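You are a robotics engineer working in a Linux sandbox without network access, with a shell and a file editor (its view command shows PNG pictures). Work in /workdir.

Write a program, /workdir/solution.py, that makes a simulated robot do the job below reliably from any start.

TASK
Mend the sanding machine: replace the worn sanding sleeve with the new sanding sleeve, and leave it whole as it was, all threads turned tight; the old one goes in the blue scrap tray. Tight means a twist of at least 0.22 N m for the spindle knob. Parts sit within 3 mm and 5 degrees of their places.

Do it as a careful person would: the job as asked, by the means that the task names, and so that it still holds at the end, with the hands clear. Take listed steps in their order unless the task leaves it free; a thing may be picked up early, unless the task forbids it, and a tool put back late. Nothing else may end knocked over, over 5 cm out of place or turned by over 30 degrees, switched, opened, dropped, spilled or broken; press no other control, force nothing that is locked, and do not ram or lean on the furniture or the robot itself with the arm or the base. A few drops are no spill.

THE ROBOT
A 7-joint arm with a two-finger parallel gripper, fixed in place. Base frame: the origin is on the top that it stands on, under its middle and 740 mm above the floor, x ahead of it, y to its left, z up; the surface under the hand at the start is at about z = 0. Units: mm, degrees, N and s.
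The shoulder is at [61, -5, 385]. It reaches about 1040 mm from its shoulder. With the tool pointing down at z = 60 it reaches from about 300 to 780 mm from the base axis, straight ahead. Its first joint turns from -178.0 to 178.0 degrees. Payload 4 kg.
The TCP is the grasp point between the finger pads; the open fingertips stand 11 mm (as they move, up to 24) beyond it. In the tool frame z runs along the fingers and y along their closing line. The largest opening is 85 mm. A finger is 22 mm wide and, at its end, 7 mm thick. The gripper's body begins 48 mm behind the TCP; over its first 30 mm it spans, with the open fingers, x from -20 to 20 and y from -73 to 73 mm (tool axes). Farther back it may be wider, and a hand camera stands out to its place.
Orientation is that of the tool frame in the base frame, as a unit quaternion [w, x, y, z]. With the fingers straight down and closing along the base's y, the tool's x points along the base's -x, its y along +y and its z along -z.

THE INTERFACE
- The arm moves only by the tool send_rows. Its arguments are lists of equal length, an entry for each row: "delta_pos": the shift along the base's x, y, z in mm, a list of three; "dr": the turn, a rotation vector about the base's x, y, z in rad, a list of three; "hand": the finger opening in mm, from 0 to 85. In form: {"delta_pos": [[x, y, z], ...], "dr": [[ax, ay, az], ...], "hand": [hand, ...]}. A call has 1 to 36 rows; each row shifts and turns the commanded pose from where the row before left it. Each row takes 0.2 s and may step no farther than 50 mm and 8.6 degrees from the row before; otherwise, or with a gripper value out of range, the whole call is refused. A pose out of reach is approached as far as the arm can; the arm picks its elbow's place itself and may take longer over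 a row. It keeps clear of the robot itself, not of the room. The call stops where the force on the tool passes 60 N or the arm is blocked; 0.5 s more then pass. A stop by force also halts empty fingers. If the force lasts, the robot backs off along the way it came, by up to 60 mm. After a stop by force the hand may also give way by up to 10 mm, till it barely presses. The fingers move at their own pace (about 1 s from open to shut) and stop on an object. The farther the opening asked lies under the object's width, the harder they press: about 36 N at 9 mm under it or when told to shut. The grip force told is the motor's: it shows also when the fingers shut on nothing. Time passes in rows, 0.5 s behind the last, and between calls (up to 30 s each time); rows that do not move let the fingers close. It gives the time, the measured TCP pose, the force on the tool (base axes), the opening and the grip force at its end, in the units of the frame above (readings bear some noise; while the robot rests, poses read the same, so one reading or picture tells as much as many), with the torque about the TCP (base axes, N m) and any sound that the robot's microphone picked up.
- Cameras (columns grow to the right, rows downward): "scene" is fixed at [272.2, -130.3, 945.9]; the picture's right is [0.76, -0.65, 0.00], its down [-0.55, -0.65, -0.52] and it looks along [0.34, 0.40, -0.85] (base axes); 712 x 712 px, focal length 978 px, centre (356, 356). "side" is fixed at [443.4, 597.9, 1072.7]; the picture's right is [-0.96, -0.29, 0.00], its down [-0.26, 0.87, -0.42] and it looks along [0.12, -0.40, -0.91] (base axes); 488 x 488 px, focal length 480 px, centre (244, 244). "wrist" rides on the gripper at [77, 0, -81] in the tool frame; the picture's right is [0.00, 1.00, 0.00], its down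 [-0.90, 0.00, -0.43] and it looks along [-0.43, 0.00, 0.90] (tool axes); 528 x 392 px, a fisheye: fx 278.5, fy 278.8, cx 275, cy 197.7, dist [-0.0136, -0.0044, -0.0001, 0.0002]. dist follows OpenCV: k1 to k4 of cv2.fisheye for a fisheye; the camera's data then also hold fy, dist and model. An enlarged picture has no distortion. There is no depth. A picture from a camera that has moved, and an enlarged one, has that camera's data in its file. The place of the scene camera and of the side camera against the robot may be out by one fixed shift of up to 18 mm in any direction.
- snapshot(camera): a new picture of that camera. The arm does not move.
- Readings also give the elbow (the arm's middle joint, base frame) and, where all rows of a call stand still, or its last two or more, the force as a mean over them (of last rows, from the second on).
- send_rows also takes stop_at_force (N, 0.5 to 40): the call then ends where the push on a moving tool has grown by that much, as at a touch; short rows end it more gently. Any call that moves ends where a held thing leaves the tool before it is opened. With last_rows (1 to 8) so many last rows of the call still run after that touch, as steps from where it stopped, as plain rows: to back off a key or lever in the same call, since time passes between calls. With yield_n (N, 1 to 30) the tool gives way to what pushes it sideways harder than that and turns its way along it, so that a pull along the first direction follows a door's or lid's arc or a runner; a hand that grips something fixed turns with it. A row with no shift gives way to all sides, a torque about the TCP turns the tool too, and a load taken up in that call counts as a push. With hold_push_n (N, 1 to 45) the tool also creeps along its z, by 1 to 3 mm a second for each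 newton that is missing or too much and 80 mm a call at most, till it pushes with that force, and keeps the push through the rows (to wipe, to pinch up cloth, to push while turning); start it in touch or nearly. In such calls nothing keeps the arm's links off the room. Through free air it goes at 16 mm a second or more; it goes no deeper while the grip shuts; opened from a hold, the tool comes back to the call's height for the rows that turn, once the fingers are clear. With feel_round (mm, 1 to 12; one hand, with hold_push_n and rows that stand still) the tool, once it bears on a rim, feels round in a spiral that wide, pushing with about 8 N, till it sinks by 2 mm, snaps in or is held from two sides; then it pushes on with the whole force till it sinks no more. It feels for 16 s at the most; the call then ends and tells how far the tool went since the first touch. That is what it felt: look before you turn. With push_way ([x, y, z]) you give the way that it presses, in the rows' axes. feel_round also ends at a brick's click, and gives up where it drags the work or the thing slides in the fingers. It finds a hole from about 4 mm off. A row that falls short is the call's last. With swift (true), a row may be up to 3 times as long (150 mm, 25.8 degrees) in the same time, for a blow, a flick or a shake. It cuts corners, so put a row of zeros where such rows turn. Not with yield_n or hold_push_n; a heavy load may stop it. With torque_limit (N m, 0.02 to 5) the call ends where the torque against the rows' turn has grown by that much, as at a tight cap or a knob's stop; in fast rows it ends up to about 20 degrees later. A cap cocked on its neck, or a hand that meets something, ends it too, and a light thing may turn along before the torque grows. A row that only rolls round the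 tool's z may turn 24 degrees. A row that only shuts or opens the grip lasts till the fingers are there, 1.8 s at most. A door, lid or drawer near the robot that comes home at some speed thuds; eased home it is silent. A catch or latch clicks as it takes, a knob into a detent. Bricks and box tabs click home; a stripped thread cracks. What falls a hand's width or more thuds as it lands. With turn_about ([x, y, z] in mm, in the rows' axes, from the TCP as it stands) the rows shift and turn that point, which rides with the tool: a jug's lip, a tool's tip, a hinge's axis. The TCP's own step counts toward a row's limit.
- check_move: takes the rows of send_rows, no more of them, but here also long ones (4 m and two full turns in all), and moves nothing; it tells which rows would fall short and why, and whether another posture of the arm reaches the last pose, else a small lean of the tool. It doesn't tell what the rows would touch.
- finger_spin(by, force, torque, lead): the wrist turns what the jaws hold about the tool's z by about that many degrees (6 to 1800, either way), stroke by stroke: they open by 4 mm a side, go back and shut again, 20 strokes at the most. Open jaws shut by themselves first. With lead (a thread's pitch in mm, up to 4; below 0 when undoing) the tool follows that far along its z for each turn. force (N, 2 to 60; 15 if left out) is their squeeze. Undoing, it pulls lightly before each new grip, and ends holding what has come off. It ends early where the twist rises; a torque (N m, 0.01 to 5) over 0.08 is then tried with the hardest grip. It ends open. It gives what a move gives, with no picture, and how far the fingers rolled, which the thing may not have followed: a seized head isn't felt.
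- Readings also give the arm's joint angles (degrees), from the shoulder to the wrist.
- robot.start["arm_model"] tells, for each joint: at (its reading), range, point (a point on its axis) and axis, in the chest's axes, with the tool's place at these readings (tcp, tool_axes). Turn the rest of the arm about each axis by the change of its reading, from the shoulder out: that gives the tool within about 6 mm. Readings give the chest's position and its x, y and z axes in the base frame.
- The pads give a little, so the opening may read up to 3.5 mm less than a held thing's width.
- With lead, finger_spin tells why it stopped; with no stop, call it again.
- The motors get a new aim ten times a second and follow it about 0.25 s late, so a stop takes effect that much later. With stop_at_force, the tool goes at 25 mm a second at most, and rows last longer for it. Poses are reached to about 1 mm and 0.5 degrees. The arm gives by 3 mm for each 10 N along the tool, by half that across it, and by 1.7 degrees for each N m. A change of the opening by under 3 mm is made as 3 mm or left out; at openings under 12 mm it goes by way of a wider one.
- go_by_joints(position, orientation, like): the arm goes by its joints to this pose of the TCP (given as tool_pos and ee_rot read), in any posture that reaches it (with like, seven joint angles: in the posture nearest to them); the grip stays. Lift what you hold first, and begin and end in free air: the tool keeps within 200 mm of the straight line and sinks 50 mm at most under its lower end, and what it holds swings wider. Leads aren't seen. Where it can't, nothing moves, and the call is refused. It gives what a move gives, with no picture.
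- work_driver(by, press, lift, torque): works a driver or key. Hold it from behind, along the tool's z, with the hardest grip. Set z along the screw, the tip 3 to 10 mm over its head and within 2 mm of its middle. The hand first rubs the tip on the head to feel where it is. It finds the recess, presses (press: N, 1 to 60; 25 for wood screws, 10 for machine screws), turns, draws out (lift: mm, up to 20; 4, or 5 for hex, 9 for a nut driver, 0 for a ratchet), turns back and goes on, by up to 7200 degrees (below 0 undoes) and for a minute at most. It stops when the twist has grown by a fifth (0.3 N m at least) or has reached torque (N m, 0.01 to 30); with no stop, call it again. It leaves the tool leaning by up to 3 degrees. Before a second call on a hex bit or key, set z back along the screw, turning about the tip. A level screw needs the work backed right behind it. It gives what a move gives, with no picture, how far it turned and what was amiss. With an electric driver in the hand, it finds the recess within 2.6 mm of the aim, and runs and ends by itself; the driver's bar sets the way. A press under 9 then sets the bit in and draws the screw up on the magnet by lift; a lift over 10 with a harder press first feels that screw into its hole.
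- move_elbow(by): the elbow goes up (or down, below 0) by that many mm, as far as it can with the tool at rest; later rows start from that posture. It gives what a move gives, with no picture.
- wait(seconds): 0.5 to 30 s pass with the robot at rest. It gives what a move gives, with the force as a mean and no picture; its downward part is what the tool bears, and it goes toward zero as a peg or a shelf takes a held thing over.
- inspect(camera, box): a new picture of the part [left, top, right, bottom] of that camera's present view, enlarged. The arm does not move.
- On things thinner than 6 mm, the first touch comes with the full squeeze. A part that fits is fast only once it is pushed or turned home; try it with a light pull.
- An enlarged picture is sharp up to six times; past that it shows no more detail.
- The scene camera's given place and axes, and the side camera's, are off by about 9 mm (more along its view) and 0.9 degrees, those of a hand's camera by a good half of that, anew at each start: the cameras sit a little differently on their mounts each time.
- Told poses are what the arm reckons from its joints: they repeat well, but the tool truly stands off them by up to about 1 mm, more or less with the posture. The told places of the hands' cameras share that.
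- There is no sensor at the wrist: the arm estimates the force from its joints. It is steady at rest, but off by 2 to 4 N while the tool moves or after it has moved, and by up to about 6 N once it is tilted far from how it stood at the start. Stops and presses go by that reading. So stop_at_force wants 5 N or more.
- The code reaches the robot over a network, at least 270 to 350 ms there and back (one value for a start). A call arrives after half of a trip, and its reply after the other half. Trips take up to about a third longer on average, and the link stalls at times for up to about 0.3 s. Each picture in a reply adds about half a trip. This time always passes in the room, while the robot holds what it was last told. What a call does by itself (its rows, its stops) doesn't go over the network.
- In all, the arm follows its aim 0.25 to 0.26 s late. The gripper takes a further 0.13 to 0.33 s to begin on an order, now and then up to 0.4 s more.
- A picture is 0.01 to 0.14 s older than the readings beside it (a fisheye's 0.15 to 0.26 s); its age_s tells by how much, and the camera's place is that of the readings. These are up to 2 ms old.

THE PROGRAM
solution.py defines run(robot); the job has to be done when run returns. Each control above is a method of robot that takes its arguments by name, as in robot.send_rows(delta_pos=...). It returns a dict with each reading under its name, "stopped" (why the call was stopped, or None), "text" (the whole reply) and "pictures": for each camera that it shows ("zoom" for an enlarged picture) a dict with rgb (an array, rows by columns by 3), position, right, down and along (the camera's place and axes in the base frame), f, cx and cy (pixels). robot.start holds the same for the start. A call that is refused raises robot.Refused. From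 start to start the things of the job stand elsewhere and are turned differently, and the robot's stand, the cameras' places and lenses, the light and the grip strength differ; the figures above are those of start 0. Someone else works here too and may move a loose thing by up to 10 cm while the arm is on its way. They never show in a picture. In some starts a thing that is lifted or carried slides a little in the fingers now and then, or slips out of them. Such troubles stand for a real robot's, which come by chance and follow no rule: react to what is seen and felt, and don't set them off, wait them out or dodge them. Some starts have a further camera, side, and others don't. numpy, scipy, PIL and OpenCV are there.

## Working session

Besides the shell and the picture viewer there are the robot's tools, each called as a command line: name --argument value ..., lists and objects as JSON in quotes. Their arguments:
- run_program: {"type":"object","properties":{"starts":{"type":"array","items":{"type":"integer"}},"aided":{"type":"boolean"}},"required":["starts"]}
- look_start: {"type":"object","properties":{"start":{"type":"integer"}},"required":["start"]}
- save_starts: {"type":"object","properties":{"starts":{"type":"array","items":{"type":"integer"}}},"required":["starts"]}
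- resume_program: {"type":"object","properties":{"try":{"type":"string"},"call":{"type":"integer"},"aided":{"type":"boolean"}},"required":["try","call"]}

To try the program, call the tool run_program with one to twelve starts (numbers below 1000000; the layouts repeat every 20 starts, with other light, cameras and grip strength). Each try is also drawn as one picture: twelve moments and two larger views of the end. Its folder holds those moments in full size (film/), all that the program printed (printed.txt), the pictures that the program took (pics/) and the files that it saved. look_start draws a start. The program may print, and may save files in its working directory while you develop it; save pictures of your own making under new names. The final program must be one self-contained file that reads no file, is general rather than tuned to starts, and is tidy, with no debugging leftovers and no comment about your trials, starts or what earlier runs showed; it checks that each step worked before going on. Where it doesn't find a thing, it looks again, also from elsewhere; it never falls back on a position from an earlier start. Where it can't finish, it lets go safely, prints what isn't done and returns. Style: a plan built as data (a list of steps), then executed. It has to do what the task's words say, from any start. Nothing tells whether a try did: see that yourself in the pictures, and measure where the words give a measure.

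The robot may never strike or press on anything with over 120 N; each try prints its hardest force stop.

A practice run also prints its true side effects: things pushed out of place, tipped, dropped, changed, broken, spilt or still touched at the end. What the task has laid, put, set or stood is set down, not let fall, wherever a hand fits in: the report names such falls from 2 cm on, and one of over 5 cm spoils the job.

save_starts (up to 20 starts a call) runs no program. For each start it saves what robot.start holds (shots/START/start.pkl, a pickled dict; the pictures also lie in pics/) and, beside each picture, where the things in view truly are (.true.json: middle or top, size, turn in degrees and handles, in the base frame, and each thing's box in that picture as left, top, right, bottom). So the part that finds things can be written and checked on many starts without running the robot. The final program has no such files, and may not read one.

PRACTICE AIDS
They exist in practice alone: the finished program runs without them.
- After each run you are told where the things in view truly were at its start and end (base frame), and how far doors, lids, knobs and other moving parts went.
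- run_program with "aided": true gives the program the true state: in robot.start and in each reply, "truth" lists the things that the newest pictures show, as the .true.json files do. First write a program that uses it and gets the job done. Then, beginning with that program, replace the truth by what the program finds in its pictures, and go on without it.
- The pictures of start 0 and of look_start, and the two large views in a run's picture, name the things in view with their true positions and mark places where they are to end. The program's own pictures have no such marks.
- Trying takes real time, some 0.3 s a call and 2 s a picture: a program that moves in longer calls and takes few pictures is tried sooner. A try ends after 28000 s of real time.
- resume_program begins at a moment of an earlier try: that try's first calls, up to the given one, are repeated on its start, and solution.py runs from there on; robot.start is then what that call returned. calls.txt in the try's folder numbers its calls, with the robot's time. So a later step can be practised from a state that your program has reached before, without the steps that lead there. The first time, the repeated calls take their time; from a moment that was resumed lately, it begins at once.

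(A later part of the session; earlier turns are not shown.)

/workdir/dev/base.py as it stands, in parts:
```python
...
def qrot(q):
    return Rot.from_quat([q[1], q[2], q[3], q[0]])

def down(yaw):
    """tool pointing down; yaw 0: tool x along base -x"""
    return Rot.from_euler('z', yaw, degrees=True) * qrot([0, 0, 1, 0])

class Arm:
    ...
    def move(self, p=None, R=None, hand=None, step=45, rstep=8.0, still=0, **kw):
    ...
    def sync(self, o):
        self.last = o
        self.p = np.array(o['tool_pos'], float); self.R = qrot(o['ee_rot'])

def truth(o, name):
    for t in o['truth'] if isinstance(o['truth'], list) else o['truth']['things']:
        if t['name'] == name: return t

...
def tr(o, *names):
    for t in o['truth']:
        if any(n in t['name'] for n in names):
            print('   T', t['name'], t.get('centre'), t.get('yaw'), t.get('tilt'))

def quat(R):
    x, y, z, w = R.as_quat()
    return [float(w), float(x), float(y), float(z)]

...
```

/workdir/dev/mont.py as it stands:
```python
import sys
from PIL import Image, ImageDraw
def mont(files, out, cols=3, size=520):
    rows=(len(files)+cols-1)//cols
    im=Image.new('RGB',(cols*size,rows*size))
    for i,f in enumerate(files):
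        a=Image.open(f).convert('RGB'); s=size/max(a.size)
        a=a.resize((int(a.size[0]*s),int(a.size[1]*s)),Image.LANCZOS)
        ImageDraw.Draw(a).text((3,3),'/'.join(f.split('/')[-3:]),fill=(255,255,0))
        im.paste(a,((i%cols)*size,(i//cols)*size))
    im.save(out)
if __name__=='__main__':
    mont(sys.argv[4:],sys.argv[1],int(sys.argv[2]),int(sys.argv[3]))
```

View /tmp/a.png

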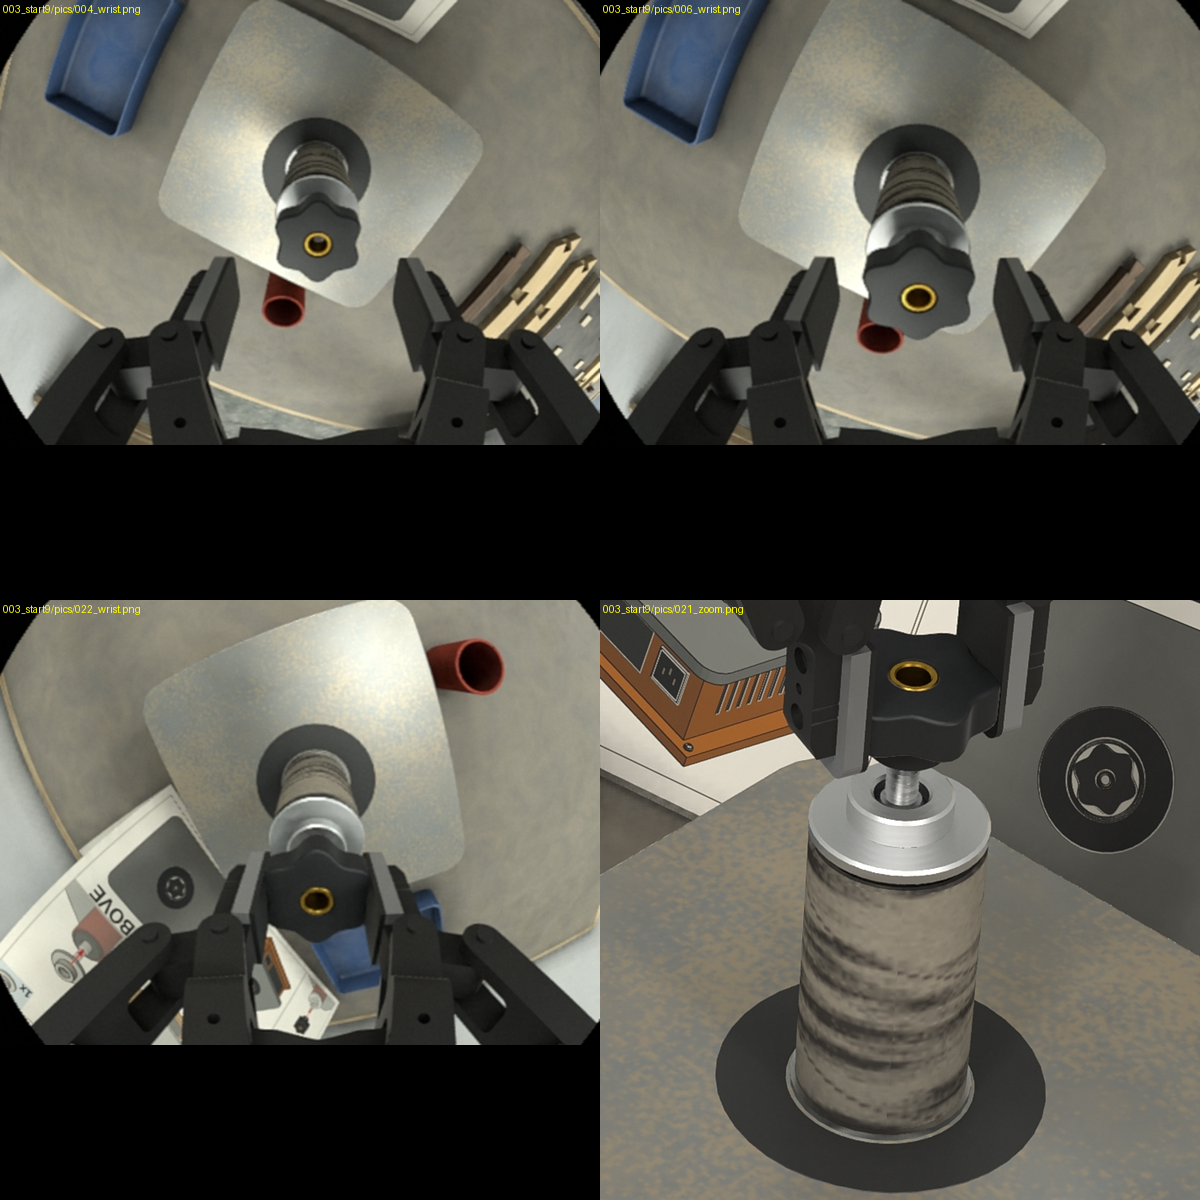

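```bash
cd /workdir; cat >> dev/base.py <<'EOF'

def roll(a, deg, dz=0.0, hand=None, step=24.0, **kw):
    n = int(np.ceil(abs(deg) / step))
    h = a.hand if hand is None else hand
    o = a.r.send_rows(delta_pos=[[0, 0, dz / n]] * n, dr=[[0, 0, np.radians(deg / n)]] * n, hand=[h] * n, **kw)
    a.hand = h
    if o['stopped']: a.sync(o)
    else:
        a.p = a.p + [0, 0, dz]; a.R = Rot.from_euler('z', deg, degrees=True) * a.R; a.last = o
    return o

def grip(a, h, n=1):
    o = a.r.send_rows(delta_pos=[[0, 0, 0]] * n, dr=[[0, 0, 0]] * n, hand=[h] * n); a.hand = h; a.last = o
    return o

def yaw_of(o):
    x = qrot(o['ee_rot']).apply([-1, 0, 0])
    return np.degrees(np.arctan2(x[1], x[0]))

def b2(tag, o):
    extra = [l for l in o['text'].split('\n') if not l.startswith(('chest', 'elbow', 'joints allow', 'ee_rot', 'tool_pos', 'ft_force', 'joint angles', 'grasp_force', 'opening', 'time_s', 'moment', 'mean force'))]
    print(tag, 't', o['time_s'], o['tool_pos'], 'y%.1f' % yaw_of(o), 'F', o.get('mean force', o['ft_force']), 'Mz', o['moment'][2], 'o', o['opening'], 'g', o['grasp_force'], 'q1,7', o['joint angles'][0], o['joint angles'][6], *extra)
EOF
cat > dev/e3.py <<'EOF'
def run(robot):
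    a = Arm(robot)
    k = np.array(truth(robot.start, 'spindle knob')['centre'])
    ky = truth(robot.start, 'spindle knob')['yaw']
    az = np.degrees(np.arctan2(k[1], k[0]))
    yaw = ky + 60 * round((az + 180 - ky) / 60)
    o = robot.go_by_joints(position=[k[0], k[1], 300], orientation=quat(down(yaw)), like=[az, 35, 0, 65, 0, 80, 0]); b2('gbj', o)
    a.sync(o); a.R = down(yaw)
    o = a.move([k[0], k[1], 240], hand=52); b2('m', o)
    o = roll(a, -120); b2('r', o)
    o = a.move([k[0], k[1], 203], still=2); b2('m', o)
    for i in range(12):
        o = grip(a, 20); b2('g', o)
        ang = 300
        if i == 0:
            for j in range(6):
                o = roll(a, 2); b2(' r', o)
            ang = 288
        o = roll(a, ang, 1.25 * 300 / 360); b2('turn', o)
        o = a.move(a.p + [0, 0, 3], still=2); b2('pull', o)
        if o['mean force'][2] > -4 and i > 3: break
        o = a.move(a.p - [0, 0, 3], hand=52); 
        o = grip(a, 52); b2('open', o)
        o = roll(a, -300); b2('back', o)
    o = a.move(a.p + [0, 0, 20], still=2); b2('up', o)
    o2 = robot.snapshot(camera='wrist'); tr(o2, 'knob', 'washer')
    o = roll(a, -180); b2('back', o)
EOF
cat dev/base.py dev/e3.py > solution.py
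```

```text
(no output)
```

run_program --starts '[9]' --aided true

```text
start 9: the program ran to its end; ended at 144 s after 58 calls; force stops 0; side effects: bobbin knob is still touched; picture: runs/004_start9/film.png
truly, at the start (base frame, mm): new sanding sleeve middle [495.0, 232.0, 38.0], turned 52.0 degrees; clamping washer middle [629.0, 163.0, 170.0], turned -135.0 degrees; spindle knob middle [629.0, 163.0, 187.0], turned -135.0 degrees; worn sanding sleeve middle [629.0, 163.0, 124.0], turned -135.0 degrees; bobbin scrap top [811.0, 347.0, 4.0], turned -135.0 degrees
truly, at the end (base frame, mm): new sanding sleeve middle [495.0, 232.0, 38.0], turned 52.0 degrees; clamping washer middle [629.0, 163.0, 170.0], turned -135.0 degrees; spindle knob middle [629.0, 163.0, 217.0], turned -75.0 degrees; worn sanding sleeve middle [629.0, 163.0, 124.0], turned -135.0 degrees; bobbin scrap top [811.0, 347.0, 4.0], turned -135.0 degrees; sanding machine leaflet middle [920.0, 145.0, 133.0], turned -128.0 degrees; blue scrap tray middle [811.0, 347.0, 18.0], turned -135.0 degrees; walnut cross rail middle [400.0, -25.0, 9.0], turned -45.0 degrees; long maple rail middle [361.0, -85.0, 9.0], turned -45.0 degrees
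1 [629.4, 162.5, 208.0] y-14.7 F [-0.7, -2.1, -0.9] Mz 0.1 o 35.3 g 31.9 q1,7 -10.7 114.6
pull t 75.5 [629.5, 162.5, 208.0] y-14.8 F [1.23, -1.87, -5.94] Mz 0.15 o 35.3 g 32.0 q1,7 -10.6 114.7
open t 78.0 [629.2, 163.3, 208.8] y-14.8 F [0.95, -0.45, -0.18] Mz 0.12 o 52.4 g 0.0 q1,7 -10.5 114.7
back t 83.1 [629.4, 164.1, 209.4] y44.7 F [2.1, -0.1, -1.0] Mz 0.11 o 52.4 g 0.2 q1,7 44.4 -117.9
g t 84.7 [629.9, 163.0, 208.7] y44.7 F [3.13, -0.76, -0.81] Mz 0.02 o 35.6 g 31.5 q1,7 44.3 -117.7
turn t 89.8 [630.0, 162.3, 209.6] y-14.7 F [2.0, -1.8, -1.3] Mz 0.12 o 35.3 g 31.6 q1,7 -10.6 114.7
pull t 91.2 [630.0, 162.3, 209.7] y-14.7 F [3.15, -1.47, -6.03] Mz 0.11 o 35.3 g 31.8 q1,7 -10.6 114.7
open t 93.7 [629.1, 163.4, 209.3] y-14.9 F [1.97, -0.1, 0.34] Mz 0.09 o 52.4 g 0.0 q1,7 -10.4 114.6
back t 98.8 [629.2, 163.5, 209.7] y44.7 F [0.4, -0.4, -0.8] Mz 0.24 o 52.4 g 0.1 q1,7 44.3 -117.8
g t 100.5 [629.5, 162.7, 210.0] y44.9 F [1.49, -1.05, 0.33] Mz 0.12 o 35.3 g 32.1 q1,7 44.3 -117.6
turn t 105.6 [629.6, 162.3, 210.6] y-14.9 F [1.9, -2.3, -2.4] Mz 0.09 o 35.3 g 31.5 q1,7 -10.7 114.4
pull t 107.0 [629.6, 162.3, 210.7] y-14.9 F [3.8, -2.85, -6.62] Mz 0.05 o 35.3 g 31.5 q1,7 -10.7 114.5
open t 109.5 [628.6, 163.4, 210.4] y-14.9 F [2.85, -1.77, 0.44] Mz 0.04 o 52.4 g 0.0 q1,7 -10.6 114.3
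back t 114.8 [629.2, 164.0, 211.3] y44.8 F [0.5, 0.2, 0.3] Mz 0.08 o 52.4 g 0.0 q1,7 43.8 -118.2
g t 116.4 [630.0, 162.8, 211.3] y44.8 F [1.35, -0.57, 0.82] Mz 0.07 o 35.6 g 32.1 q1,7 43.7 -118.1
turn t 121.5 [629.8, 162.3, 212.3] y-14.7 F [2.3, -2.3, -1.1] Mz 0.08 o 35.3 g 31.8 q1,7 -9.3 117.2
pull t 122.8 [629.9, 162.3, 212.3] y-14.7 F [3.67, -1.86, -5.64] Mz 0.08 o 35.3 g 31.3 q1,7 -9.3 117.3
open t 125.3 [629.1, 163.4, 212.9] y-14.9 F [0.72, 0.82, -0.5] Mz 0.0 o 52.4 g 0.0 q1,7 -9.1 117.3
back t 130.6 [628.8, 163.5, 212.3] y44.9 F [1.9, -0.8, 0.6] Mz 0.07 o 52.4 g 0.1 q1,7 43.1 -119.0
g t 132.2 [629.9, 163.0, 212.7] y45.0 F [2.54, -1.09, -0.64] Mz 0.09 o 35.3 g 31.9 q1,7 43.0 -119.0
turn t 137.3 [629.7, 162.5, 214.3] y-14.7 F [0.9, -2.6, -0.9] Mz -0.06 o 35.3 g 32.0 q1,7 -10.7 114.7
pull t 138.7 [629.6, 162.8, 216.3] y-14.8 F [2.69, -3.02, -1.89] Mz -0.04 o 35.3 g 31.6 q1,7 -10.6 114.7
up t 140.1 [628.6, 164.0, 236.5] y-15.1 F [2.1, 0.37, -0.96] Mz -0.01 o 35.3 g 32.1 q1,7 -10.3 115.4
   T clamping washer [629.0, 163.0, 170.0] -135.0 0
   T spindle knob [628.0, 164.0, 218.0] 105.0 0
back t 143.8 [628.9, 164.0, 236.1] y165.1 F [1.3, -0.9, 0.5] Mz 0.01 o 35.3 g 31.9 q1,7 42.7 -0.9
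```

```bash
cd /workdir; head -40 $(ls -d runs/* | tail -1)/printed.txt
```

```text
gbj t 8.2 [629.0, 162.7, 299.7] y164.9 F [1.2, 0.6, -0.5] Mz -0.05 o 85.1 g 0.1 q1,7 26.3 -21.2
m t 9.9 [629.1, 163.9, 240.3] y164.9 F [1.1, -0.8, 0.2] Mz 0.06 o 52.4 g 0.1 q1,7 26.4 -20.3
r t 12.5 [628.7, 164.0, 240.7] y45.0 F [0.9, -1.7, 1.1] Mz 0.09 o 52.4 g 0.0 q1,7 43.6 -119.6
m t 13.9 [628.4, 163.5, 202.8] y44.9 F [2.15, 0.02, -1.36] Mz 0.07 o 52.4 g 0.1 q1,7 43.5 -118.3
g t 15.5 [629.4, 162.5, 203.2] y44.9 F [3.78, -0.8, -0.68] Mz 0.1 o 35.3 g 32.1 q1,7 43.4 -118.3
 r t 16.5 [629.4, 162.5, 203.2] y46.7 F [4.0, -1.9, 0.6] Mz 0.08 o 35.3 g 31.6 q1,7 43.4 -116.7
 r t 17.5 [629.4, 162.5, 203.3] y48.8 F [4.4, -0.8, -0.2] Mz 0.13 o 35.3 g 31.7 q1,7 43.2 -114.6
 r t 18.5 [629.4, 162.5, 203.3] y50.7 F [4.3, -1.4, -1.1] Mz 0.08 o 35.3 g 31.8 q1,7 43.1 -112.9
 r t 19.5 [629.4, 162.5, 203.3] y52.6 F [3.8, -0.7, 0.0] Mz -0.03 o 35.3 g 32.0 q1,7 43.0 -111.1
 r t 20.5 [629.4, 162.5, 203.3] y54.8 F [3.9, -2.1, 1.0] Mz 0.02 o 35.3 g 31.8 q1,7 42.9 -109.1
 r t 21.5 [629.4, 162.5, 203.3] y56.8 F [4.8, -1.2, -0.6] Mz 0.01 o 35.3 g 32.1 q1,7 42.8 -107.3
turn t 26.4 [629.4, 162.2, 204.1] y-14.9 F [2.2, -2.6, -1.4] Mz -0.04 o 35.3 g 31.7 q1,7 -10.2 115.5
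pull t 27.8 [629.4, 162.3, 204.1] y-14.9 F [3.46, -3.35, -5.55] Mz -0.1 o 35.3 g 31.4 q1,7 -10.1 115.5
open t 30.3 [628.5, 163.7, 204.4] y-14.9 F [1.21, -0.43, -0.24] Mz -0.02 o 52.4 g 0.2 q1,7 -10.0 115.3
back t 35.5 [629.4, 163.7, 205.0] y44.9 F [1.3, -0.2, 0.5] Mz 0.1 o 52.4 g 0.0 q1,7 44.4 -117.3
g t 37.1 [630.0, 162.7, 205.0] y45.0 F [2.31, -0.29, 0.96] Mz 0.04 o 35.3 g 31.6 q1,7 44.3 -117.2
turn t 42.3 [629.8, 162.3, 206.0] y-15.1 F [2.6, -2.5, -3.2] Mz 0.29 o 35.3 g 31.5 q1,7 -10.7 114.2
pull t 43.7 [629.8, 162.3, 206.0] y-15.1 F [4.39, -2.04, -7.19] Mz 0.25 o 35.3 g 31.7 q1,7 -10.7 114.2
open t 46.2 [628.6, 163.3, 205.8] y-15.1 F [0.71, -0.16, 0.34] Mz 0.16 o 52.4 g 0.0 q1,7 -10.4 114.5
back t 51.5 [629.1, 163.4, 205.9] y44.8 F [1.3, 0.2, 0.3] Mz 0.06 o 52.4 g 0.0 q1,7 44.1 -117.6
g t 53.1 [630.0, 162.7, 206.2] y44.9 F [1.87, -0.69, 1.48] Mz 0.05 o 35.3 g 31.2 q1,7 43.9 -117.6
turn t 58.2 [629.8, 162.2, 207.1] y-14.7 F [1.3, -3.6, -0.8] Mz -0.01 o 35.3 g 31.8 q1,7 -10.7 114.4
pull t 59.6 [629.8, 162.2, 207.1] y-14.6 F [2.57, -2.56, -5.81] Mz 0.0 o 35.3 g 31.8 q1,7 -10.7 114.5
open t 62.1 [628.2, 163.6, 207.6] y-15.1 F [1.69, -0.27, 0.3] Mz 0.13 o 52.4 g 0.0 q1,7 -10.4 114.3
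back t 67.3 [628.6, 163.1, 206.7] y44.7 F [0.4, -0.2, 0.2] Mz -0.03 o 52.4 g 0.1 q1,7 44.2 -117.6
g t 68.9 [629.5, 162.4, 207.2] y44.7 F [1.78, -0.18, 1.81] Mz -0.02 o 35.3 g 32.4 q1,7 44.2 -117.5
turn t 74.1 [629.4, 162.5, 208.0] y-14.7 F [-0.7, -2.1, -0.9] Mz 0.1 o 35.3 g 31.9 q1,7 -10.7 114.6
pull t 75.5 [629.5, 162.5, 208.0] y-14.8 F [1.23, -1.87, -5.94] Mz 0.15 o 35.3 g 32.0 q1,7 -10.6 114.7
open t 78.0 [629.2, 163.3, 208.8] y-14.8 F [0.95, -0.45, -0.18] Mz 0.12 o 52.4 g 0.0 q1,7 -10.5 114.7
back t 83.1 [629.4, 164.1, 209.4] y44.7 F [2.1, -0.1, -1.0] Mz 0.11 o 52.4 g 0.2 q1,7 44.4 -117.9
g t 84.7 [629.9, 163.0, 208.7] y44.7 F [3.13, -0.76, -0.81] Mz 0.02 o 35.6 g 31.5 q1,7 44.3 -117.7
turn t 89.8 [630.0, 162.3, 209.6] y-14.7 F [2.0, -1.8, -1.3] Mz 0.12 o 35.3 g 31.6 q1,7 -10.6 114.7
pull t 91.2 [630.0, 162.3, 209.7] y-14.7 F [3.15, -1.47, -6.03] Mz 0.11 o 35.3 g 31.8 q1,7 -10.6 114.7
open t 93.7 [629.1, 163.4, 209.3] y-14.9 F [1.97, -0.1, 0.34] Mz 0.09 o 52.4 g 0.0 q1,7 -10.4 114.6
back t 98.8 [629.2, 163.5, 209.7] y44.7 F [0.4, -0.4, -0.8] Mz 0.24 o 52.4 g 0.1 q1,7 44.3 -117.8
g t 100.5 [629.5, 162.7, 210.0] y44.9 F [1.49, -1.05, 0.33] Mz 0.12 o 35.3 g 32.1 q1,7 44.3 -117.6
turn t 105.6 [629.6, 162.3, 210.6] y-14.9 F [1.9, -2.3, -2.4] Mz 0.09 o 35.3 g 31.5 q1,7 -10.7 114.4
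pull t 107.0 [629.6, 162.3, 210.7] y-14.9 F [3.8, -2.85, -6.62] Mz 0.05 o 35.3 g 31.5 q1,7 -10.7 114.5
open t 109.5 [628.6, 163.4, 210.4] y-14.9 F [2.85, -1.77, 0.44] Mz 0.04 o 52.4 g 0.0 q1,7 -10.6 114.3
back t 114.8 [629.2, 164.0, 211.3] y44.8 F [0.5, 0.2, 0.3] Mz 0.08 o 52.4 g 0.0 q1,7 43.8 -118.2
```

```bash
cd /workdir; cat >> dev/base.py <<'EOF'

def pose(heading, lean=0.0):
    """heading: azimuth of the camera side; lean>0: fingers point towards the heading"""
    return Rot.from_euler('z', heading + 180, degrees=True) * Rot.from_euler('y', lean, degrees=True) * qrot([0, 0, 1, 0])

def uv(deg):
    return np.array([np.cos(np.radians(deg)), np.sin(np.radians(deg)), 0])

def zoom(robot, box=(165, 150, 385, 370)):
    return robot.inspect(camera='wrist', box=list(box))
EOF
cat > dev/e4.py <<'EOF'
def run(robot):
    a = Arm(robot); a.hand = 20
    S = np.array([629.3, 162.6, 0]); az = 15
    Z = lambda z: np.array([0, 0, z])
    sz = lambda: robot.inspect(camera='scene', box=[370, 330, 610, 570])
    zoom(robot)
    K = S + 80 * uv(az - 90); W = S + 80 * uv(az + 90)
    o = a.move(K + Z(236), pose(az - 90)); b2('over', o)
    o = a.move(K + Z(122)); b2('low', o)
    o = a.move(K + Z(100), step=2, stop_at_force=6); b2('touch', o)
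    sz()
    o = grip(a, 55); b2('open', o)
    o = a.move(K + Z(150)); zoom(robot, (165, 100, 385, 320)); o = robot.snapshot(camera='wrist'); tr(o, 'knob')
    o = a.move(K + Z(230));
    o = a.move(S + Z(230), pose(az)); zoom(robot, (165, 100, 385, 320)); sz()
    o = a.move(S + Z(193), hand=45, still=2); b2('washer', o)
    o = grip(a, 10); b2('grip', o); sz(); zoom(robot)
    o = a.move(S + Z(230), step=10); b2('lift', o); zoom(robot); sz()
    o = robot.snapshot(camera='wrist'); tr(o, 'washer', 'drum', 'worn')
    o = a.move(W + Z(230), pose(az + 90)); b2('over', o)
    o = a.move(W + Z(122)); b2('low', o)
    o = a.move(W + Z(100), step=2, stop_at_force=6); b2('touch', o)
    o = grip(a, 55); b2('open', o)
    o = a.move(W + Z(150)); zoom(robot, (165, 100, 385, 320)); o = robot.snapshot(camera='wrist'); tr(o, 'washer')
    o = a.move(W + Z(230));
    o = a.move(S + Z(230), pose(az), hand=62); zoom(robot, (165, 100, 385, 320)); sz()
    o = a.move(S + Z(230), pose(az, 25)); b2('lean', o)
    o = a.move(S + Z(155), still=2); b2('at', o)
    o = grip(a, 41); b2('grip', o); zoom(robot)
    o = a.move(S + Z(165), step=3, still=2); b2('lift', o); sz()
    o = robot.snapshot(camera='wrist'); tr(o, 'drum', 'worn')
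    o = a.move(S + Z(200), step=6, still=2); b2('lift', o); sz(); zoom(robot)
    o = a.move(S + Z(275), step=10, still=2); b2('lift', o); sz(); zoom(robot)
    o = robot.snapshot(camera='wrist'); tr(o, 'drum', 'worn')
EOF
cat dev/base.py dev/e4.py > solution.py; python3 -c "
exec(open('dev/base.py').read()); print(pose(0,25).as_matrix().round(2))"
```

```text
[[ 0.91 -0.    0.42]
 [-0.   -1.   -0.  ]
 [ 0.42  0.   -0.91]]
```

resume_program --try "004_start9" --call 58 --aided true

```text
start 9: the program ran to its end; ended at 198 s after 46 calls; force stops 0; side effects: bobbin worn is still touched; picture: runs/005_start9/film.png
truly, at the start (base frame, mm): new sanding sleeve middle [495.0, 232.0, 38.0], turned 52.0 degrees; clamping washer middle [629.0, 163.0, 170.0], turned -135.0 degrees; spindle knob middle [629.0, 163.0, 187.0], turned -135.0 degrees; worn sanding sleeve middle [629.0, 163.0, 124.0], turned -135.0 degrees; bobbin scrap top [811.0, 347.0, 4.0], turned -135.0 degrees
truly, at the end (base frame, mm): rubber drum middle [629.0, 163.0, 125.0], turned -135.0 degrees; new sanding sleeve middle [495.0, 232.0, 38.0], turned 52.0 degrees; clamping washer middle [608.0, 239.0, 90.0], turned -42.0 degrees; spindle knob middle [650.0, 85.0, 95.0], turned -135.0 degrees; worn sanding sleeve middle [629.0, 163.0, 243.0], turned -134.0 degrees; bobbin scrap top [811.0, 347.0, 4.0], turned -135.0 degrees; sanding machine leaflet middle [920.0, 145.0, 133.0], turned -128.0 degrees; blue scrap tray middle [811.0, 347.0, 18.0], turned -135.0 degrees
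over t 146.6 [649.7, 84.7, 236.6] y105.1 F [0.7, 0.4, -1.5] Mz 0.04 o 35.3 g 31.7 q1,7 36.7 -49.4
low t 148.2 [649.7, 84.5, 122.7] y105.0 F [1.7, -0.2, -0.9] Mz 0.06 o 35.3 g 31.6 q1,7 36.6 -45.3
touch t 150.5 [650.0, 85.1, 113.6] y105.1 F [1.5, -0.5, 0.4] Mz 0.14 o 35.3 g 32.3 q1,7 36.4 -45.3 stopped in row 7: the force on the tool changed by as much as was asked; the commanded pose now lies on the row's line, as far along as the tool got
open t 152.5 [650.1, 85.1, 113.5] y105.1 F [1.71, -0.36, 0.12] Mz 0.13 o 55.3 g 0.1 q1,7 36.4 -45.3
   T spindle knob [650.0, 85.0, 95.0] -135.0 0
washer t 161.2 [629.2, 162.2, 193.3] y-165.3 F [2.53, -0.16, -1.99] Mz 0.05 o 45.2 g 0.1 q1,7 40.1 27.8
grip t 162.8 [629.2, 162.2, 193.4] y-165.3 F [2.57, -0.22, -1.7] Mz 0.05 o 25.2 g 32.0 q1,7 40.1 27.8
lift t 165.3 [628.9, 161.6, 230.2] y-165.3 F [0.9, 0.2, -2.2] Mz 0.09 o 25.2 g 31.6 q1,7 40.5 26.9
   T rubber drum [629.0, 162.0, 125.0] -135.0 0
   T clamping washer [629.0, 162.0, 206.0] -135.0 0
   T worn sanding sleeve [629.0, 163.0, 124.0] -135.0 0
over t 169.8 [609.1, 238.7, 229.8] y-75.0 F [2.1, -0.1, -0.1] Mz 0.02 o 25.2 g 32.2 q1,7 40.3 100.0
low t 171.2 [609.2, 238.6, 121.6] y-75.2 F [0.7, 0.0, 0.2] Mz 0.06 o 25.2 g 31.6 q1,7 39.3 102.9
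touch t 173.5 [609.9, 238.7, 113.3] y-75.2 F [0.6, 0.3, -0.4] Mz 0.1 o 25.2 g 32.1 q1,7 39.0 102.9 stopped in row 7: the force on the tool changed by as much as was asked; the commanded pose now lies on the row's line, as far along as the tool got
open t 175.1 [608.8, 238.7, 113.1] y-75.2 F [1.48, 0.2, -0.03] Mz 0.09 o 55.3 g 0.0 q1,7 39.1 102.9
   T clamping washer [608.0, 239.0, 90.0] -42.0 0
lean t 183.9 [627.4, 163.3, 229.2] y-164.9 F [0.5, 0.4, -1.9] Mz -0.07 o 61.9 g 0.1 q1,7 47.0 49.7
at t 185.5 [627.8, 162.8, 155.1] y-165.0 F [1.07, 1.2, -1.5] Mz -0.11 o 61.9 g 0.0 q1,7 41.3 63.6
grip t 187.1 [627.8, 162.8, 155.2] y-165.0 F [0.98, 1.08, -0.99] Mz -0.1 o 42.8 g 4.8 q1,7 41.3 63.7
lift t 189.5 [627.9, 162.9, 164.8] y-165.0 F [2.12, -0.37, -2.44] Mz -0.1 o 42.8 g 5.0 q1,7 42.0 61.5
   T rubber drum [629.0, 163.0, 125.0] -135.0 0
   T worn sanding sleeve [629.0, 164.0, 133.0] -134.0 0
lift t 192.8 [628.1, 163.1, 199.9] y-164.9 F [1.03, -0.63, -2.75] Mz -0.11 o 42.8 g 4.7 q1,7 44.7 54.5
lift t 196.5 [628.3, 163.1, 275.0] y-164.9 F [0.15, 0.16, -1.97] Mz -0.15 o 42.8 g 5.0 q1,7 49.9 43.4
   T rubber drum [629.0, 163.0, 125.0] -135.0 0
   T worn sanding sleeve [629.0, 163.0, 243.0] -134.0 0
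```

```bash
cd /workdir; P=runs/005_start9/pics; ls $P/*zoom.png | wc -l; python3 dev/mont.py /tmp/a.png 5 390 $(ls $P/*zoom.png)
```

```text
18
```

View /tmp/a.png

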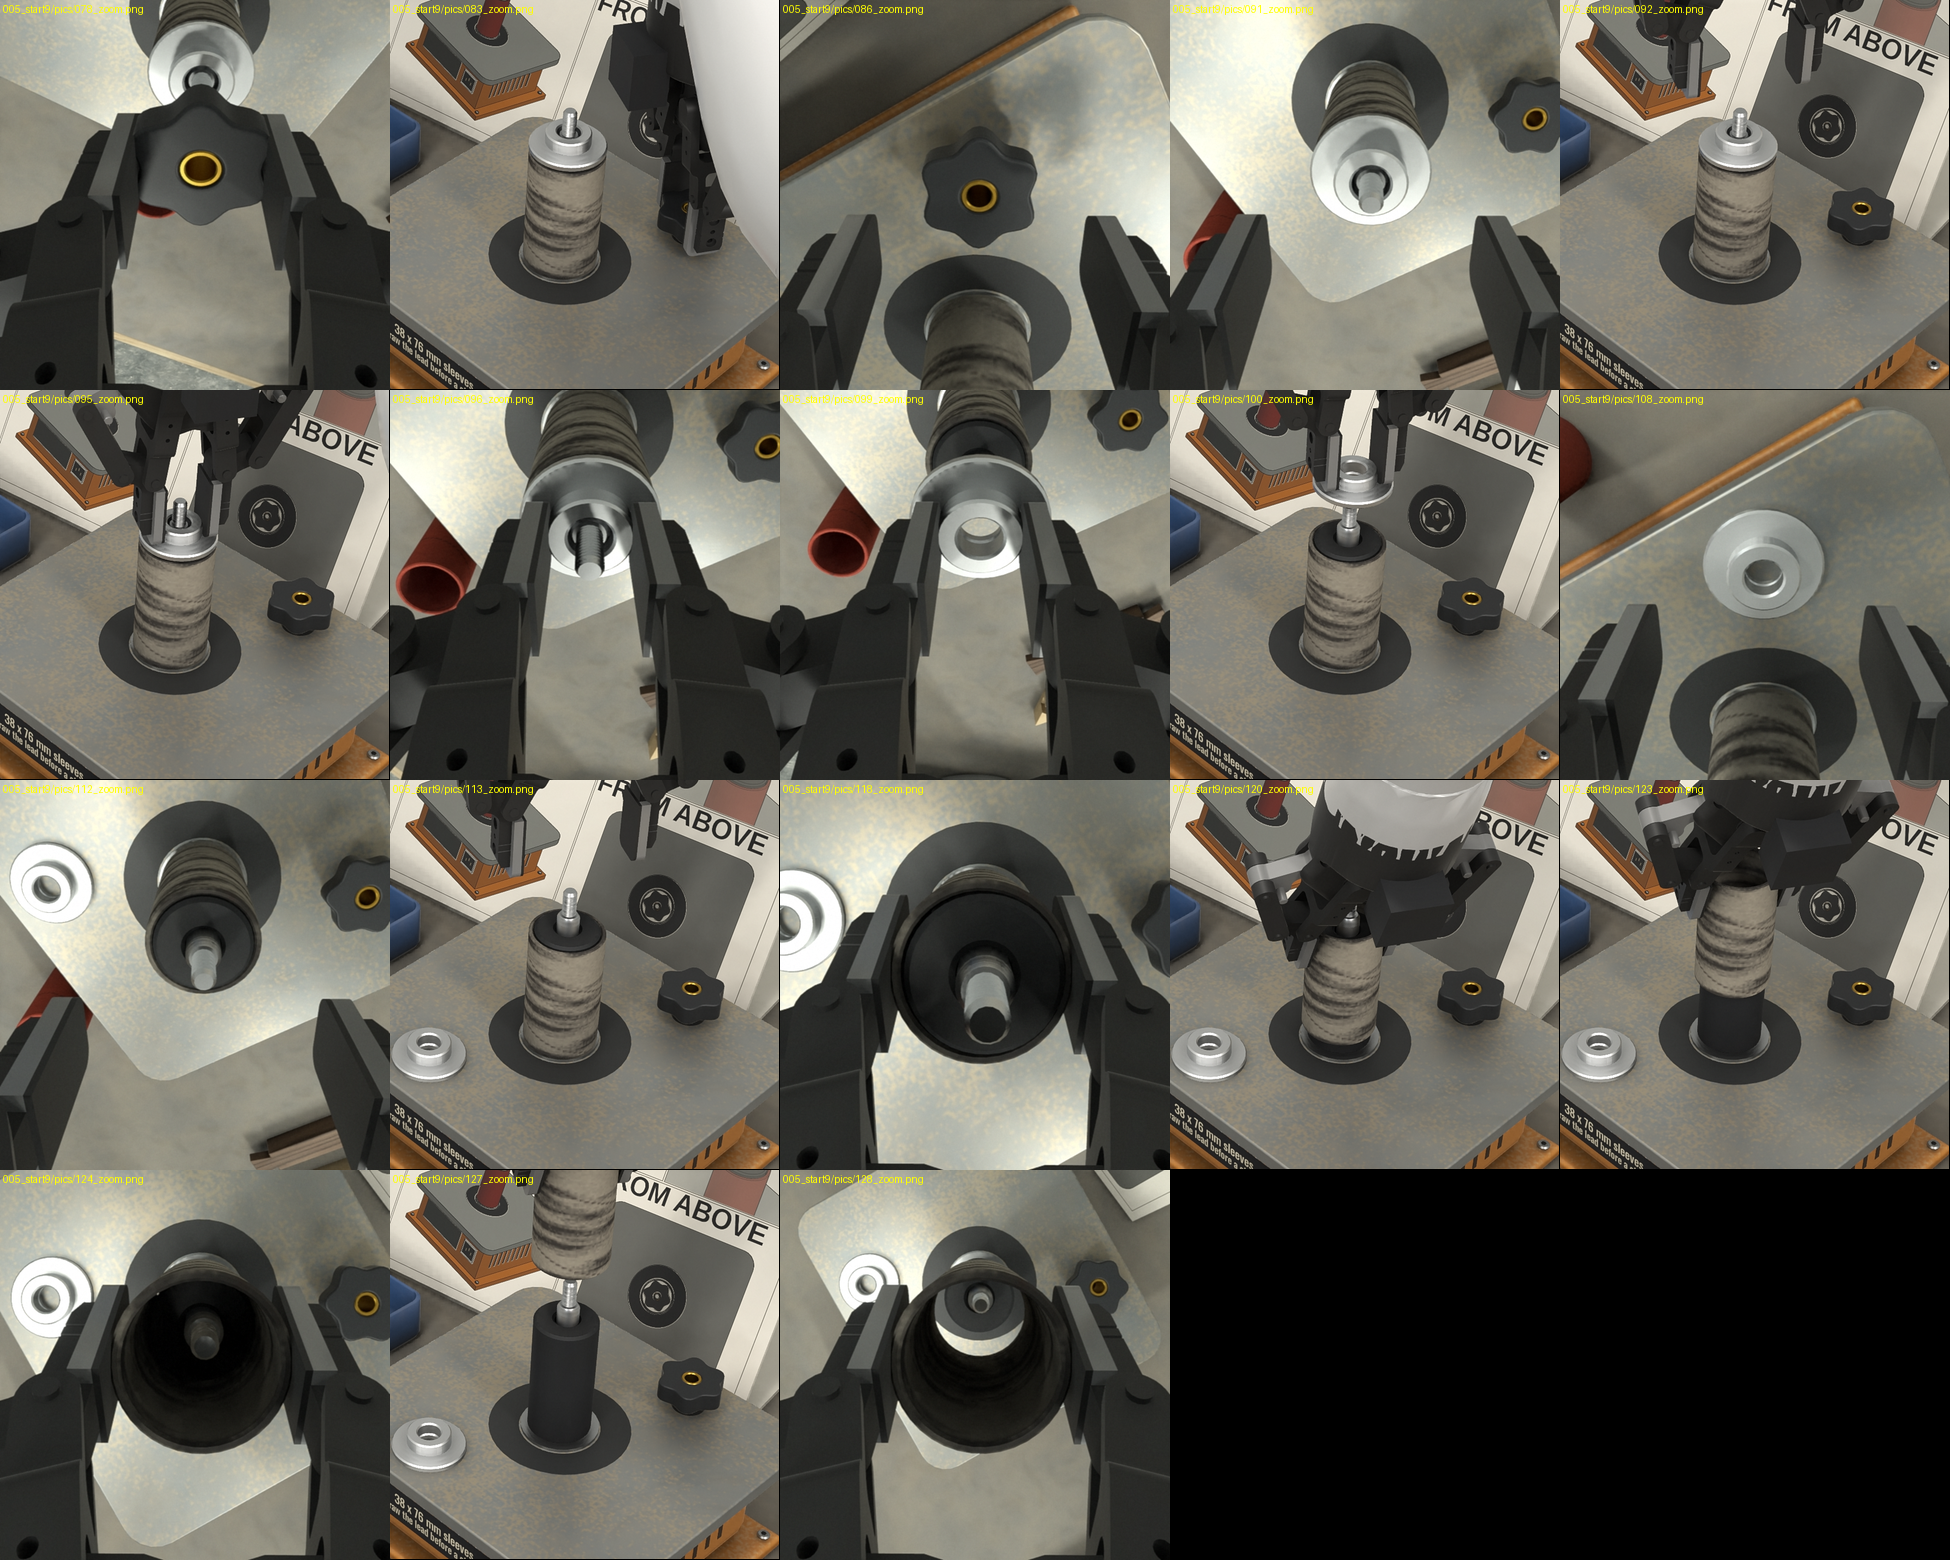

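```bash
cd /workdir; cat > dev/e5.py <<'EOF'
def run(robot):
    a = Arm(robot); a.hand = 41
    S = np.array([629.3, 162.6, 0]); az = 15
    Z = lambda z: np.array([0, 0, z])
    sz = lambda: robot.inspect(camera='scene', box=[370, 330, 610, 570])
    K = S + 80 * uv(az - 90); W = S + 80 * uv(az + 90)
    T = np.array([811., 347, 0]); N = np.array([495., 232, 0])
    robot.inspect(camera='scene', box=[380, 520, 520, 660])
    o = a.move(0.4 * S + 0.6 * T + Z(275), pose(23, 25)); b2('over', o)
    o = a.move(T + Z(180)); b2('over', o); robot.snapshot(camera='wrist')
    o = a.move(T + Z(85)); b2('low', o)
    o = a.move(T + Z(65), step=2, stop_at_force=6); b2('touch', o); robot.snapshot(camera='side')
    o = grip(a, 62); b2('open', o)
    o = a.move(T + Z(180) - 30 * uv(23)); o = robot.snapshot(camera='wrist'); tr(o, 'worn')
    o = a.move(0.6 * S + 0.4 * T + Z(260))
    o = a.move(S + Z(260), pose(az)); zoom(robot, (165, 100, 385, 320))
    o = a.move(N + Z(260), pose(-45)); b2('over', o)
    o = a.move(N + Z(130)); zoom(robot, (165, 100, 385, 320))
    o = a.move(N + Z(69), still=2); b2('at', o)
    o = grip(a, 38); b2('grip', o); zoom(robot, (145, 110, 405, 370))
    o = a.move(N + Z(275)); 
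    o = a.move(S + Z(275), pose(az), still=2); b2('over', o); zoom(robot, (145, 110, 405, 370))
    o = robot.snapshot(camera='wrist'); tr(o, 'new')
    o = a.move(S + Z(242), step=10, still=2); b2('near', o); sz()
    o = a.move(S + Z(215), step=3, stop_at_force=8); b2('enter', o)
    o = a.move(S + Z(148), step=4, stop_at_force=8); b2('down', o); sz()
    o = grip(a, 62); b2('open', o)
    o = a.move(S + Z(230)); zoom(robot, (165, 100, 385, 320)); o = robot.snapshot(camera='wrist'); tr(o, 'new')
    o = a.move(W + Z(230), pose(az + 90), hand=45); b2('over', o)
    o = a.move(W + Z(113.3), still=2); b2('at', o)
    o = grip(a, 10); b2('grip', o); zoom(robot)
    o = a.move(W + Z(230)); 
    o = a.move(S + Z(230), pose(az), still=2); b2('over', o); zoom(robot)
    o = a.move(S + Z(186), step=3, stop_at_force=8); b2('down', o); sz()
    o = grip(a, 45); b2('open', o)
    o = a.move(S + Z(240)); zoom(robot, (165, 100, 385, 320)); o = robot.snapshot(camera='wrist'); tr(o, 'washer')
    o = a.move(K + Z(240), pose(az - 90), hand=55); b2('over', o)
    o = a.move(K + Z(113.5), still=2); b2('at', o)
    o = grip(a, 20); b2('grip', o); zoom(robot)
    o = a.move(K + Z(240));
    o = a.move(S + Z(240), pose(az + 30)); o = a.move(S + Z(240), pose(az + 150), still=2); b2('over', o); zoom(robot)
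    o = a.move(S + Z(222), step=10, still=2); b2('near', o)
    o = a.move(S + Z(205), step=2, stop_at_force=6); b2('down', o); sz(); zoom(robot)
    o = robot.snapshot(camera='wrist'); tr(o, 'knob')
    o = a.move(a.p - Z(2), still=2); b2('press', o)
    for i in range(12):
        o = roll(a, -300, -1.25 * 300 / 360, torque_limit=0.25); b2('turn', o)
        if o['stopped']: break
        if i < 2:
            o = a.move(a.p + [0, 0, 5], still=2); b2('pull', o)
            o = a.move(a.p - [0, 0, 5])
        o = grip(a, 52)
        o = roll(a, 300)
        o = grip(a, 20)
    o = robot.snapshot(camera='wrist'); tr(o, 'knob')
EOF
cat dev/base.py dev/e5.py > solution.py; tail -2 runs/005_start9/calls.txt
```

```text
103 197.3 s inspect
104 197.8 s snapshot
```

resume_program --try "005_start9" --call 102 --aided true

```text
start 9: the program ran to its end; ended at 464 s after 112 calls; force stops 0; side effects: none; picture: runs/006_start9/film.png
truly, at the start (base frame, mm): new sanding sleeve middle [495.0, 232.0, 38.0], turned 52.0 degrees; clamping washer middle [629.0, 163.0, 170.0], turned -135.0 degrees; spindle knob middle [629.0, 163.0, 187.0], turned -135.0 degrees; worn sanding sleeve middle [629.0, 163.0, 124.0], turned -135.0 degrees; bobbin scrap top [811.0, 347.0, 4.0], turned -135.0 degrees
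truly, at the end (base frame, mm): rubber drum middle [629.0, 163.0, 125.0], turned -135.0 degrees; new sanding sleeve middle [629.0, 163.0, 124.0], turned 113.0 degrees; clamping washer middle [629.0, 163.0, 170.0], turned -129.0 degrees; spindle knob middle [496.0, -128.0, 14.0], turned 150.0 degrees; worn sanding sleeve middle [813.0, 348.0, 42.0], turned -124.0 degrees; bobbin scrap top [811.0, 347.0, 4.0], turned -135.0 degrees; sanding machine leaflet middle [920.0, 145.0, 133.0], turned -128.0 degrees; blue scrap tray middle [811.0, 347.0, 18.0], turned -135.0 degrees; walnut cross rail middle [400.0, -25.0, 9.0], turned -45.0 degrees; long maple rail middle [361.0, -85.0, 9.0], turned -45.0 degrees
 got
open t 260.0 [628.7, 162.5, 193.2] y-164.9 F [1.51, -0.84, 0.55] Mz 0.2 o 44.8 g 0.2 q1,7 39.3 27.5
   T clamping washer [629.0, 163.0, 170.0] -129.0 0
over t 265.5 [649.3, 86.2, 240.2] y105.0 F [0.2, 0.8, -1.8] Mz 0.04 o 54.7 g 0.1 q1,7 36.0 -51.1
at t 267.2 [648.9, 86.6, 113.0] y105.1 F [2.15, -0.73, -1.07] Mz -0.01 o 54.7 g 0.0 q1,7 35.6 -46.6
grip t 268.9 [648.9, 86.5, 113.3] y105.1 F [2.54, -0.6, -0.34] Mz 0.0 o 35.3 g 31.7 q1,7 35.6 -46.6
over t 279.2 [628.4, 163.3, 239.8] y-14.9 F [1.67, -0.22, -2.06] Mz 0.11 o 35.3 g 31.6 q1,7 25.1 159.2
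near t 281.3 [627.9, 163.6, 221.6] y-14.9 F [1.58, -0.99, -0.32] Mz 0.1 o 35.3 g 31.6 q1,7 24.9 159.3
down t 283.0 [628.2, 163.2, 219.0] y-14.9 F [1.3, -0.2, 1.2] Mz 0.18 o 35.3 g 32.0 q1,7 24.8 159.3 stopped in row 5: the force on the tool changed by as much as was asked; the commanded pose now lies on the row's line, as far along as the tool got
   T spindle knob [626.0, 164.0, 201.0] 105.0 0
press t 285.8 [628.4, 163.2, 219.0] y-14.9 F [0.5, -0.55, 3.95] Mz 0.17 o 35.3 g 32.1 q1,7 24.8 159.3
turn t 291.5 [630.2, 163.9, 217.0] y45.2 F [6.4, 0.8, -0.6] Mz 0.08 o 35.3 g 31.7 q1,7 46.4 -113.3
pull t 292.9 [628.2, 162.6, 220.6] y45.2 F [0.67, -1.05, -1.84] Mz 0.12 o 35.3 g 31.4 q1,7 46.1 -113.6
turn t 309.5 [627.7, 163.2, 214.5] y45.0 F [2.4, -0.7, -1.6] Mz 0.16 o 20.3 g 0.1 q1,7 43.2 -118.7
pull t 310.9 [627.9, 163.1, 219.7] y45.3 F [1.87, -0.37, -1.8] Mz 0.06 o 20.3 g 0.0 q1,7 43.2 -118.7
turn t 325.4 [627.6, 162.8, 213.8] y45.0 F [0.3, -0.1, -1.0] Mz 0.12 o 20.3 g 0.1 q1,7 41.7 -120.6
turn t 339.4 [627.7, 163.6, 211.6] y45.0 F [-0.4, -1.2, -1.4] Mz 0.14 o 20.3 g 0.1 q1,7 45.0 -116.1
turn t 353.1 [628.2, 162.7, 210.4] y44.9 F [1.2, -0.5, -3.2] Mz 0.22 o 20.3 g 0.0 q1,7 44.7 -116.3
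turn t 366.6 [627.5, 164.0, 209.7] y45.0 F [0.4, -0.6, -1.9] Mz 0.1 o 20.0 g 0.0 q1,7 44.8 -116.3
turn t 381.6 [627.7, 163.2, 208.1] y45.0 F [0.2, -1.6, -1.4] Mz -0.01 o 20.0 g 0.0 q1,7 45.0 -116.0
turn t 395.3 [628.1, 163.2, 207.0] y44.8 F [2.3, -0.2, -0.3] Mz 0.05 o 20.0 g 0.0 q1,7 44.7 -116.4
turn t 411.8 [628.0, 162.9, 205.4] y45.2 F [1.1, -0.3, -0.6] Mz 0.06 o 20.0 g 0.0 q1,7 43.1 -118.3
turn t 426.9 [627.9, 163.1, 205.5] y45.2 F [1.8, -1.9, -1.9] Mz -0.07 o 20.0 g 0.0 q1,7 44.9 -115.8
turn t 441.2 [628.1, 163.6, 203.8] y44.9 F [1.9, -0.9, -1.1] Mz -0.06 o 20.0 g 0.1 q1,7 43.2 -118.5
turn t 455.0 [628.2, 162.8, 201.2] y45.0 F [2.7, 0.6, -1.4] Mz 0.12 o 20.0 g 0.2 q1,7 44.7 -116.1
   T spindle knob [496.0, -128.0, 14.0] 150.0 50
```

```bash
cd /workdir; R=$(ls -d runs/* | tail -1); head -22 $R/printed.txt | cut -c1-150; tail -3 $R/calls.txt; python3 dev/mont.py /tmp/a.png 5 390 $(ls $R/pics/*zoom.png)
```

```text
over t 199.1 [738.5, 274.0, 274.5] y-157.0 F [2.8, 0.4, -0.5] Mz -0.11 o 42.8 g 5.2 q1,7 43.8 30.1
over t 200.7 [811.4, 346.5, 180.5] y-157.0 F [1.8, 0.2, 0.5] Mz -0.12 o 42.8 g 4.4 q1,7 37.4 15.0
low t 202.7 [810.6, 347.6, 84.0] y-157.1 F [0.4, -1.3, -1.1] Mz 0.05 o 42.8 g 4.3 q1,7 37.6 17.9
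touch t 205.8 [811.2, 347.2, 69.0] y-157.1 F [1.4, 0.6, -1.3] Mz -0.03 o 42.5 g 4.1 q1,7 37.3 17.6 stopped in row 10: the force on the tool changed by
open t 207.9 [811.1, 347.2, 68.8] y-157.1 F [1.26, 0.66, -0.57] Mz -0.04 o 62.5 g 0.1 q1,7 37.3 17.7
   T worn sanding sleeve [813.0, 348.0, 42.0] -124.0 0
over t 216.1 [493.9, 233.0, 260.7] y135.2 F [1.8, -1.1, -1.1] Mz 0.06 o 62.5 g 0.1 q1,7 66.7 -32.4
at t 219.7 [494.4, 231.9, 69.3] y135.3 F [1.2, 0.72, -0.77] Mz 0.13 o 62.5 g 0.2 q1,7 60.6 -21.2
grip t 221.8 [494.4, 231.9, 69.7] y135.3 F [0.55, 0.4, 0.68] Mz 0.13 o 42.5 g 17.4 q1,7 60.6 -21.2
over t 226.9 [628.7, 162.5, 275.1] y-165.1 F [0.7, -0.77, -0.18] Mz 0.12 o 42.5 g 17.4 q1,7 39.0 24.0
   T new sanding sleeve [629.0, 163.0, 243.0] 112.0 0
near t 229.8 [628.6, 163.0, 242.5] y-165.1 F [2.34, -0.67, -0.15] Mz 0.18 o 42.5 g 17.7 q1,7 39.9 25.5
enter t 232.8 [627.8, 163.2, 215.0] y-165.1 F [2.1, -0.5, 0.1] Mz 0.09 o 42.5 g 17.2 q1,7 39.8 26.3
down t 237.3 [629.3, 162.3, 155.8] y-165.1 F [1.0, -0.3, 0.2] Mz 0.13 o 42.5 g 17.1 q1,7 39.1 28.7 stopped in row 17: the force on the tool changed by
open t 239.3 [628.8, 162.8, 155.7] y-164.9 F [1.21, -0.99, -0.9] Mz 0.13 o 62.8 g 0.0 q1,7 39.3 28.7
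   T new sanding sleeve [629.0, 163.0, 124.0] 113.0 0
over t 244.7 [607.8, 239.0, 229.9] y-74.7 F [0.5, -1.6, -1.1] Mz 0.04 o 44.8 g 0.1 q1,7 38.7 98.4
at t 246.5 [607.6, 239.6, 112.7] y-74.9 F [2.31, -0.3, -0.68] Mz -0.05 o 44.8 g 0.0 q1,7 37.7 101.4
grip t 248.1 [608.5, 239.7, 112.9] y-74.9 F [1.45, -0.41, -0.37] Mz -0.02 o 24.8 g 31.6 q1,7 37.6 101.3
over t 253.7 [628.3, 163.3, 229.4] y-164.5 F [1.15, -1.43, 0.21] Mz 0.18 o 24.8 g 31.7 q1,7 39.2 26.1
down t 258.1 [629.5, 162.6, 193.1] y-164.9 F [0.8, -1.5, 0.8] Mz 0.21 o 24.8 g 31.9 q1,7 39.3 27.4 stopped in row 15: the force on the tool changed by
open t 260.0 [628.7, 162.5, 193.2] y-164.9 F [1.51, -0.84, 0.55] Mz 0.2 o 44.8 g 0.2 q1,7 39.3 27.5
212 461.7 s send_rows
213 463.3 s send_rows
214 463.6 s snapshot
```

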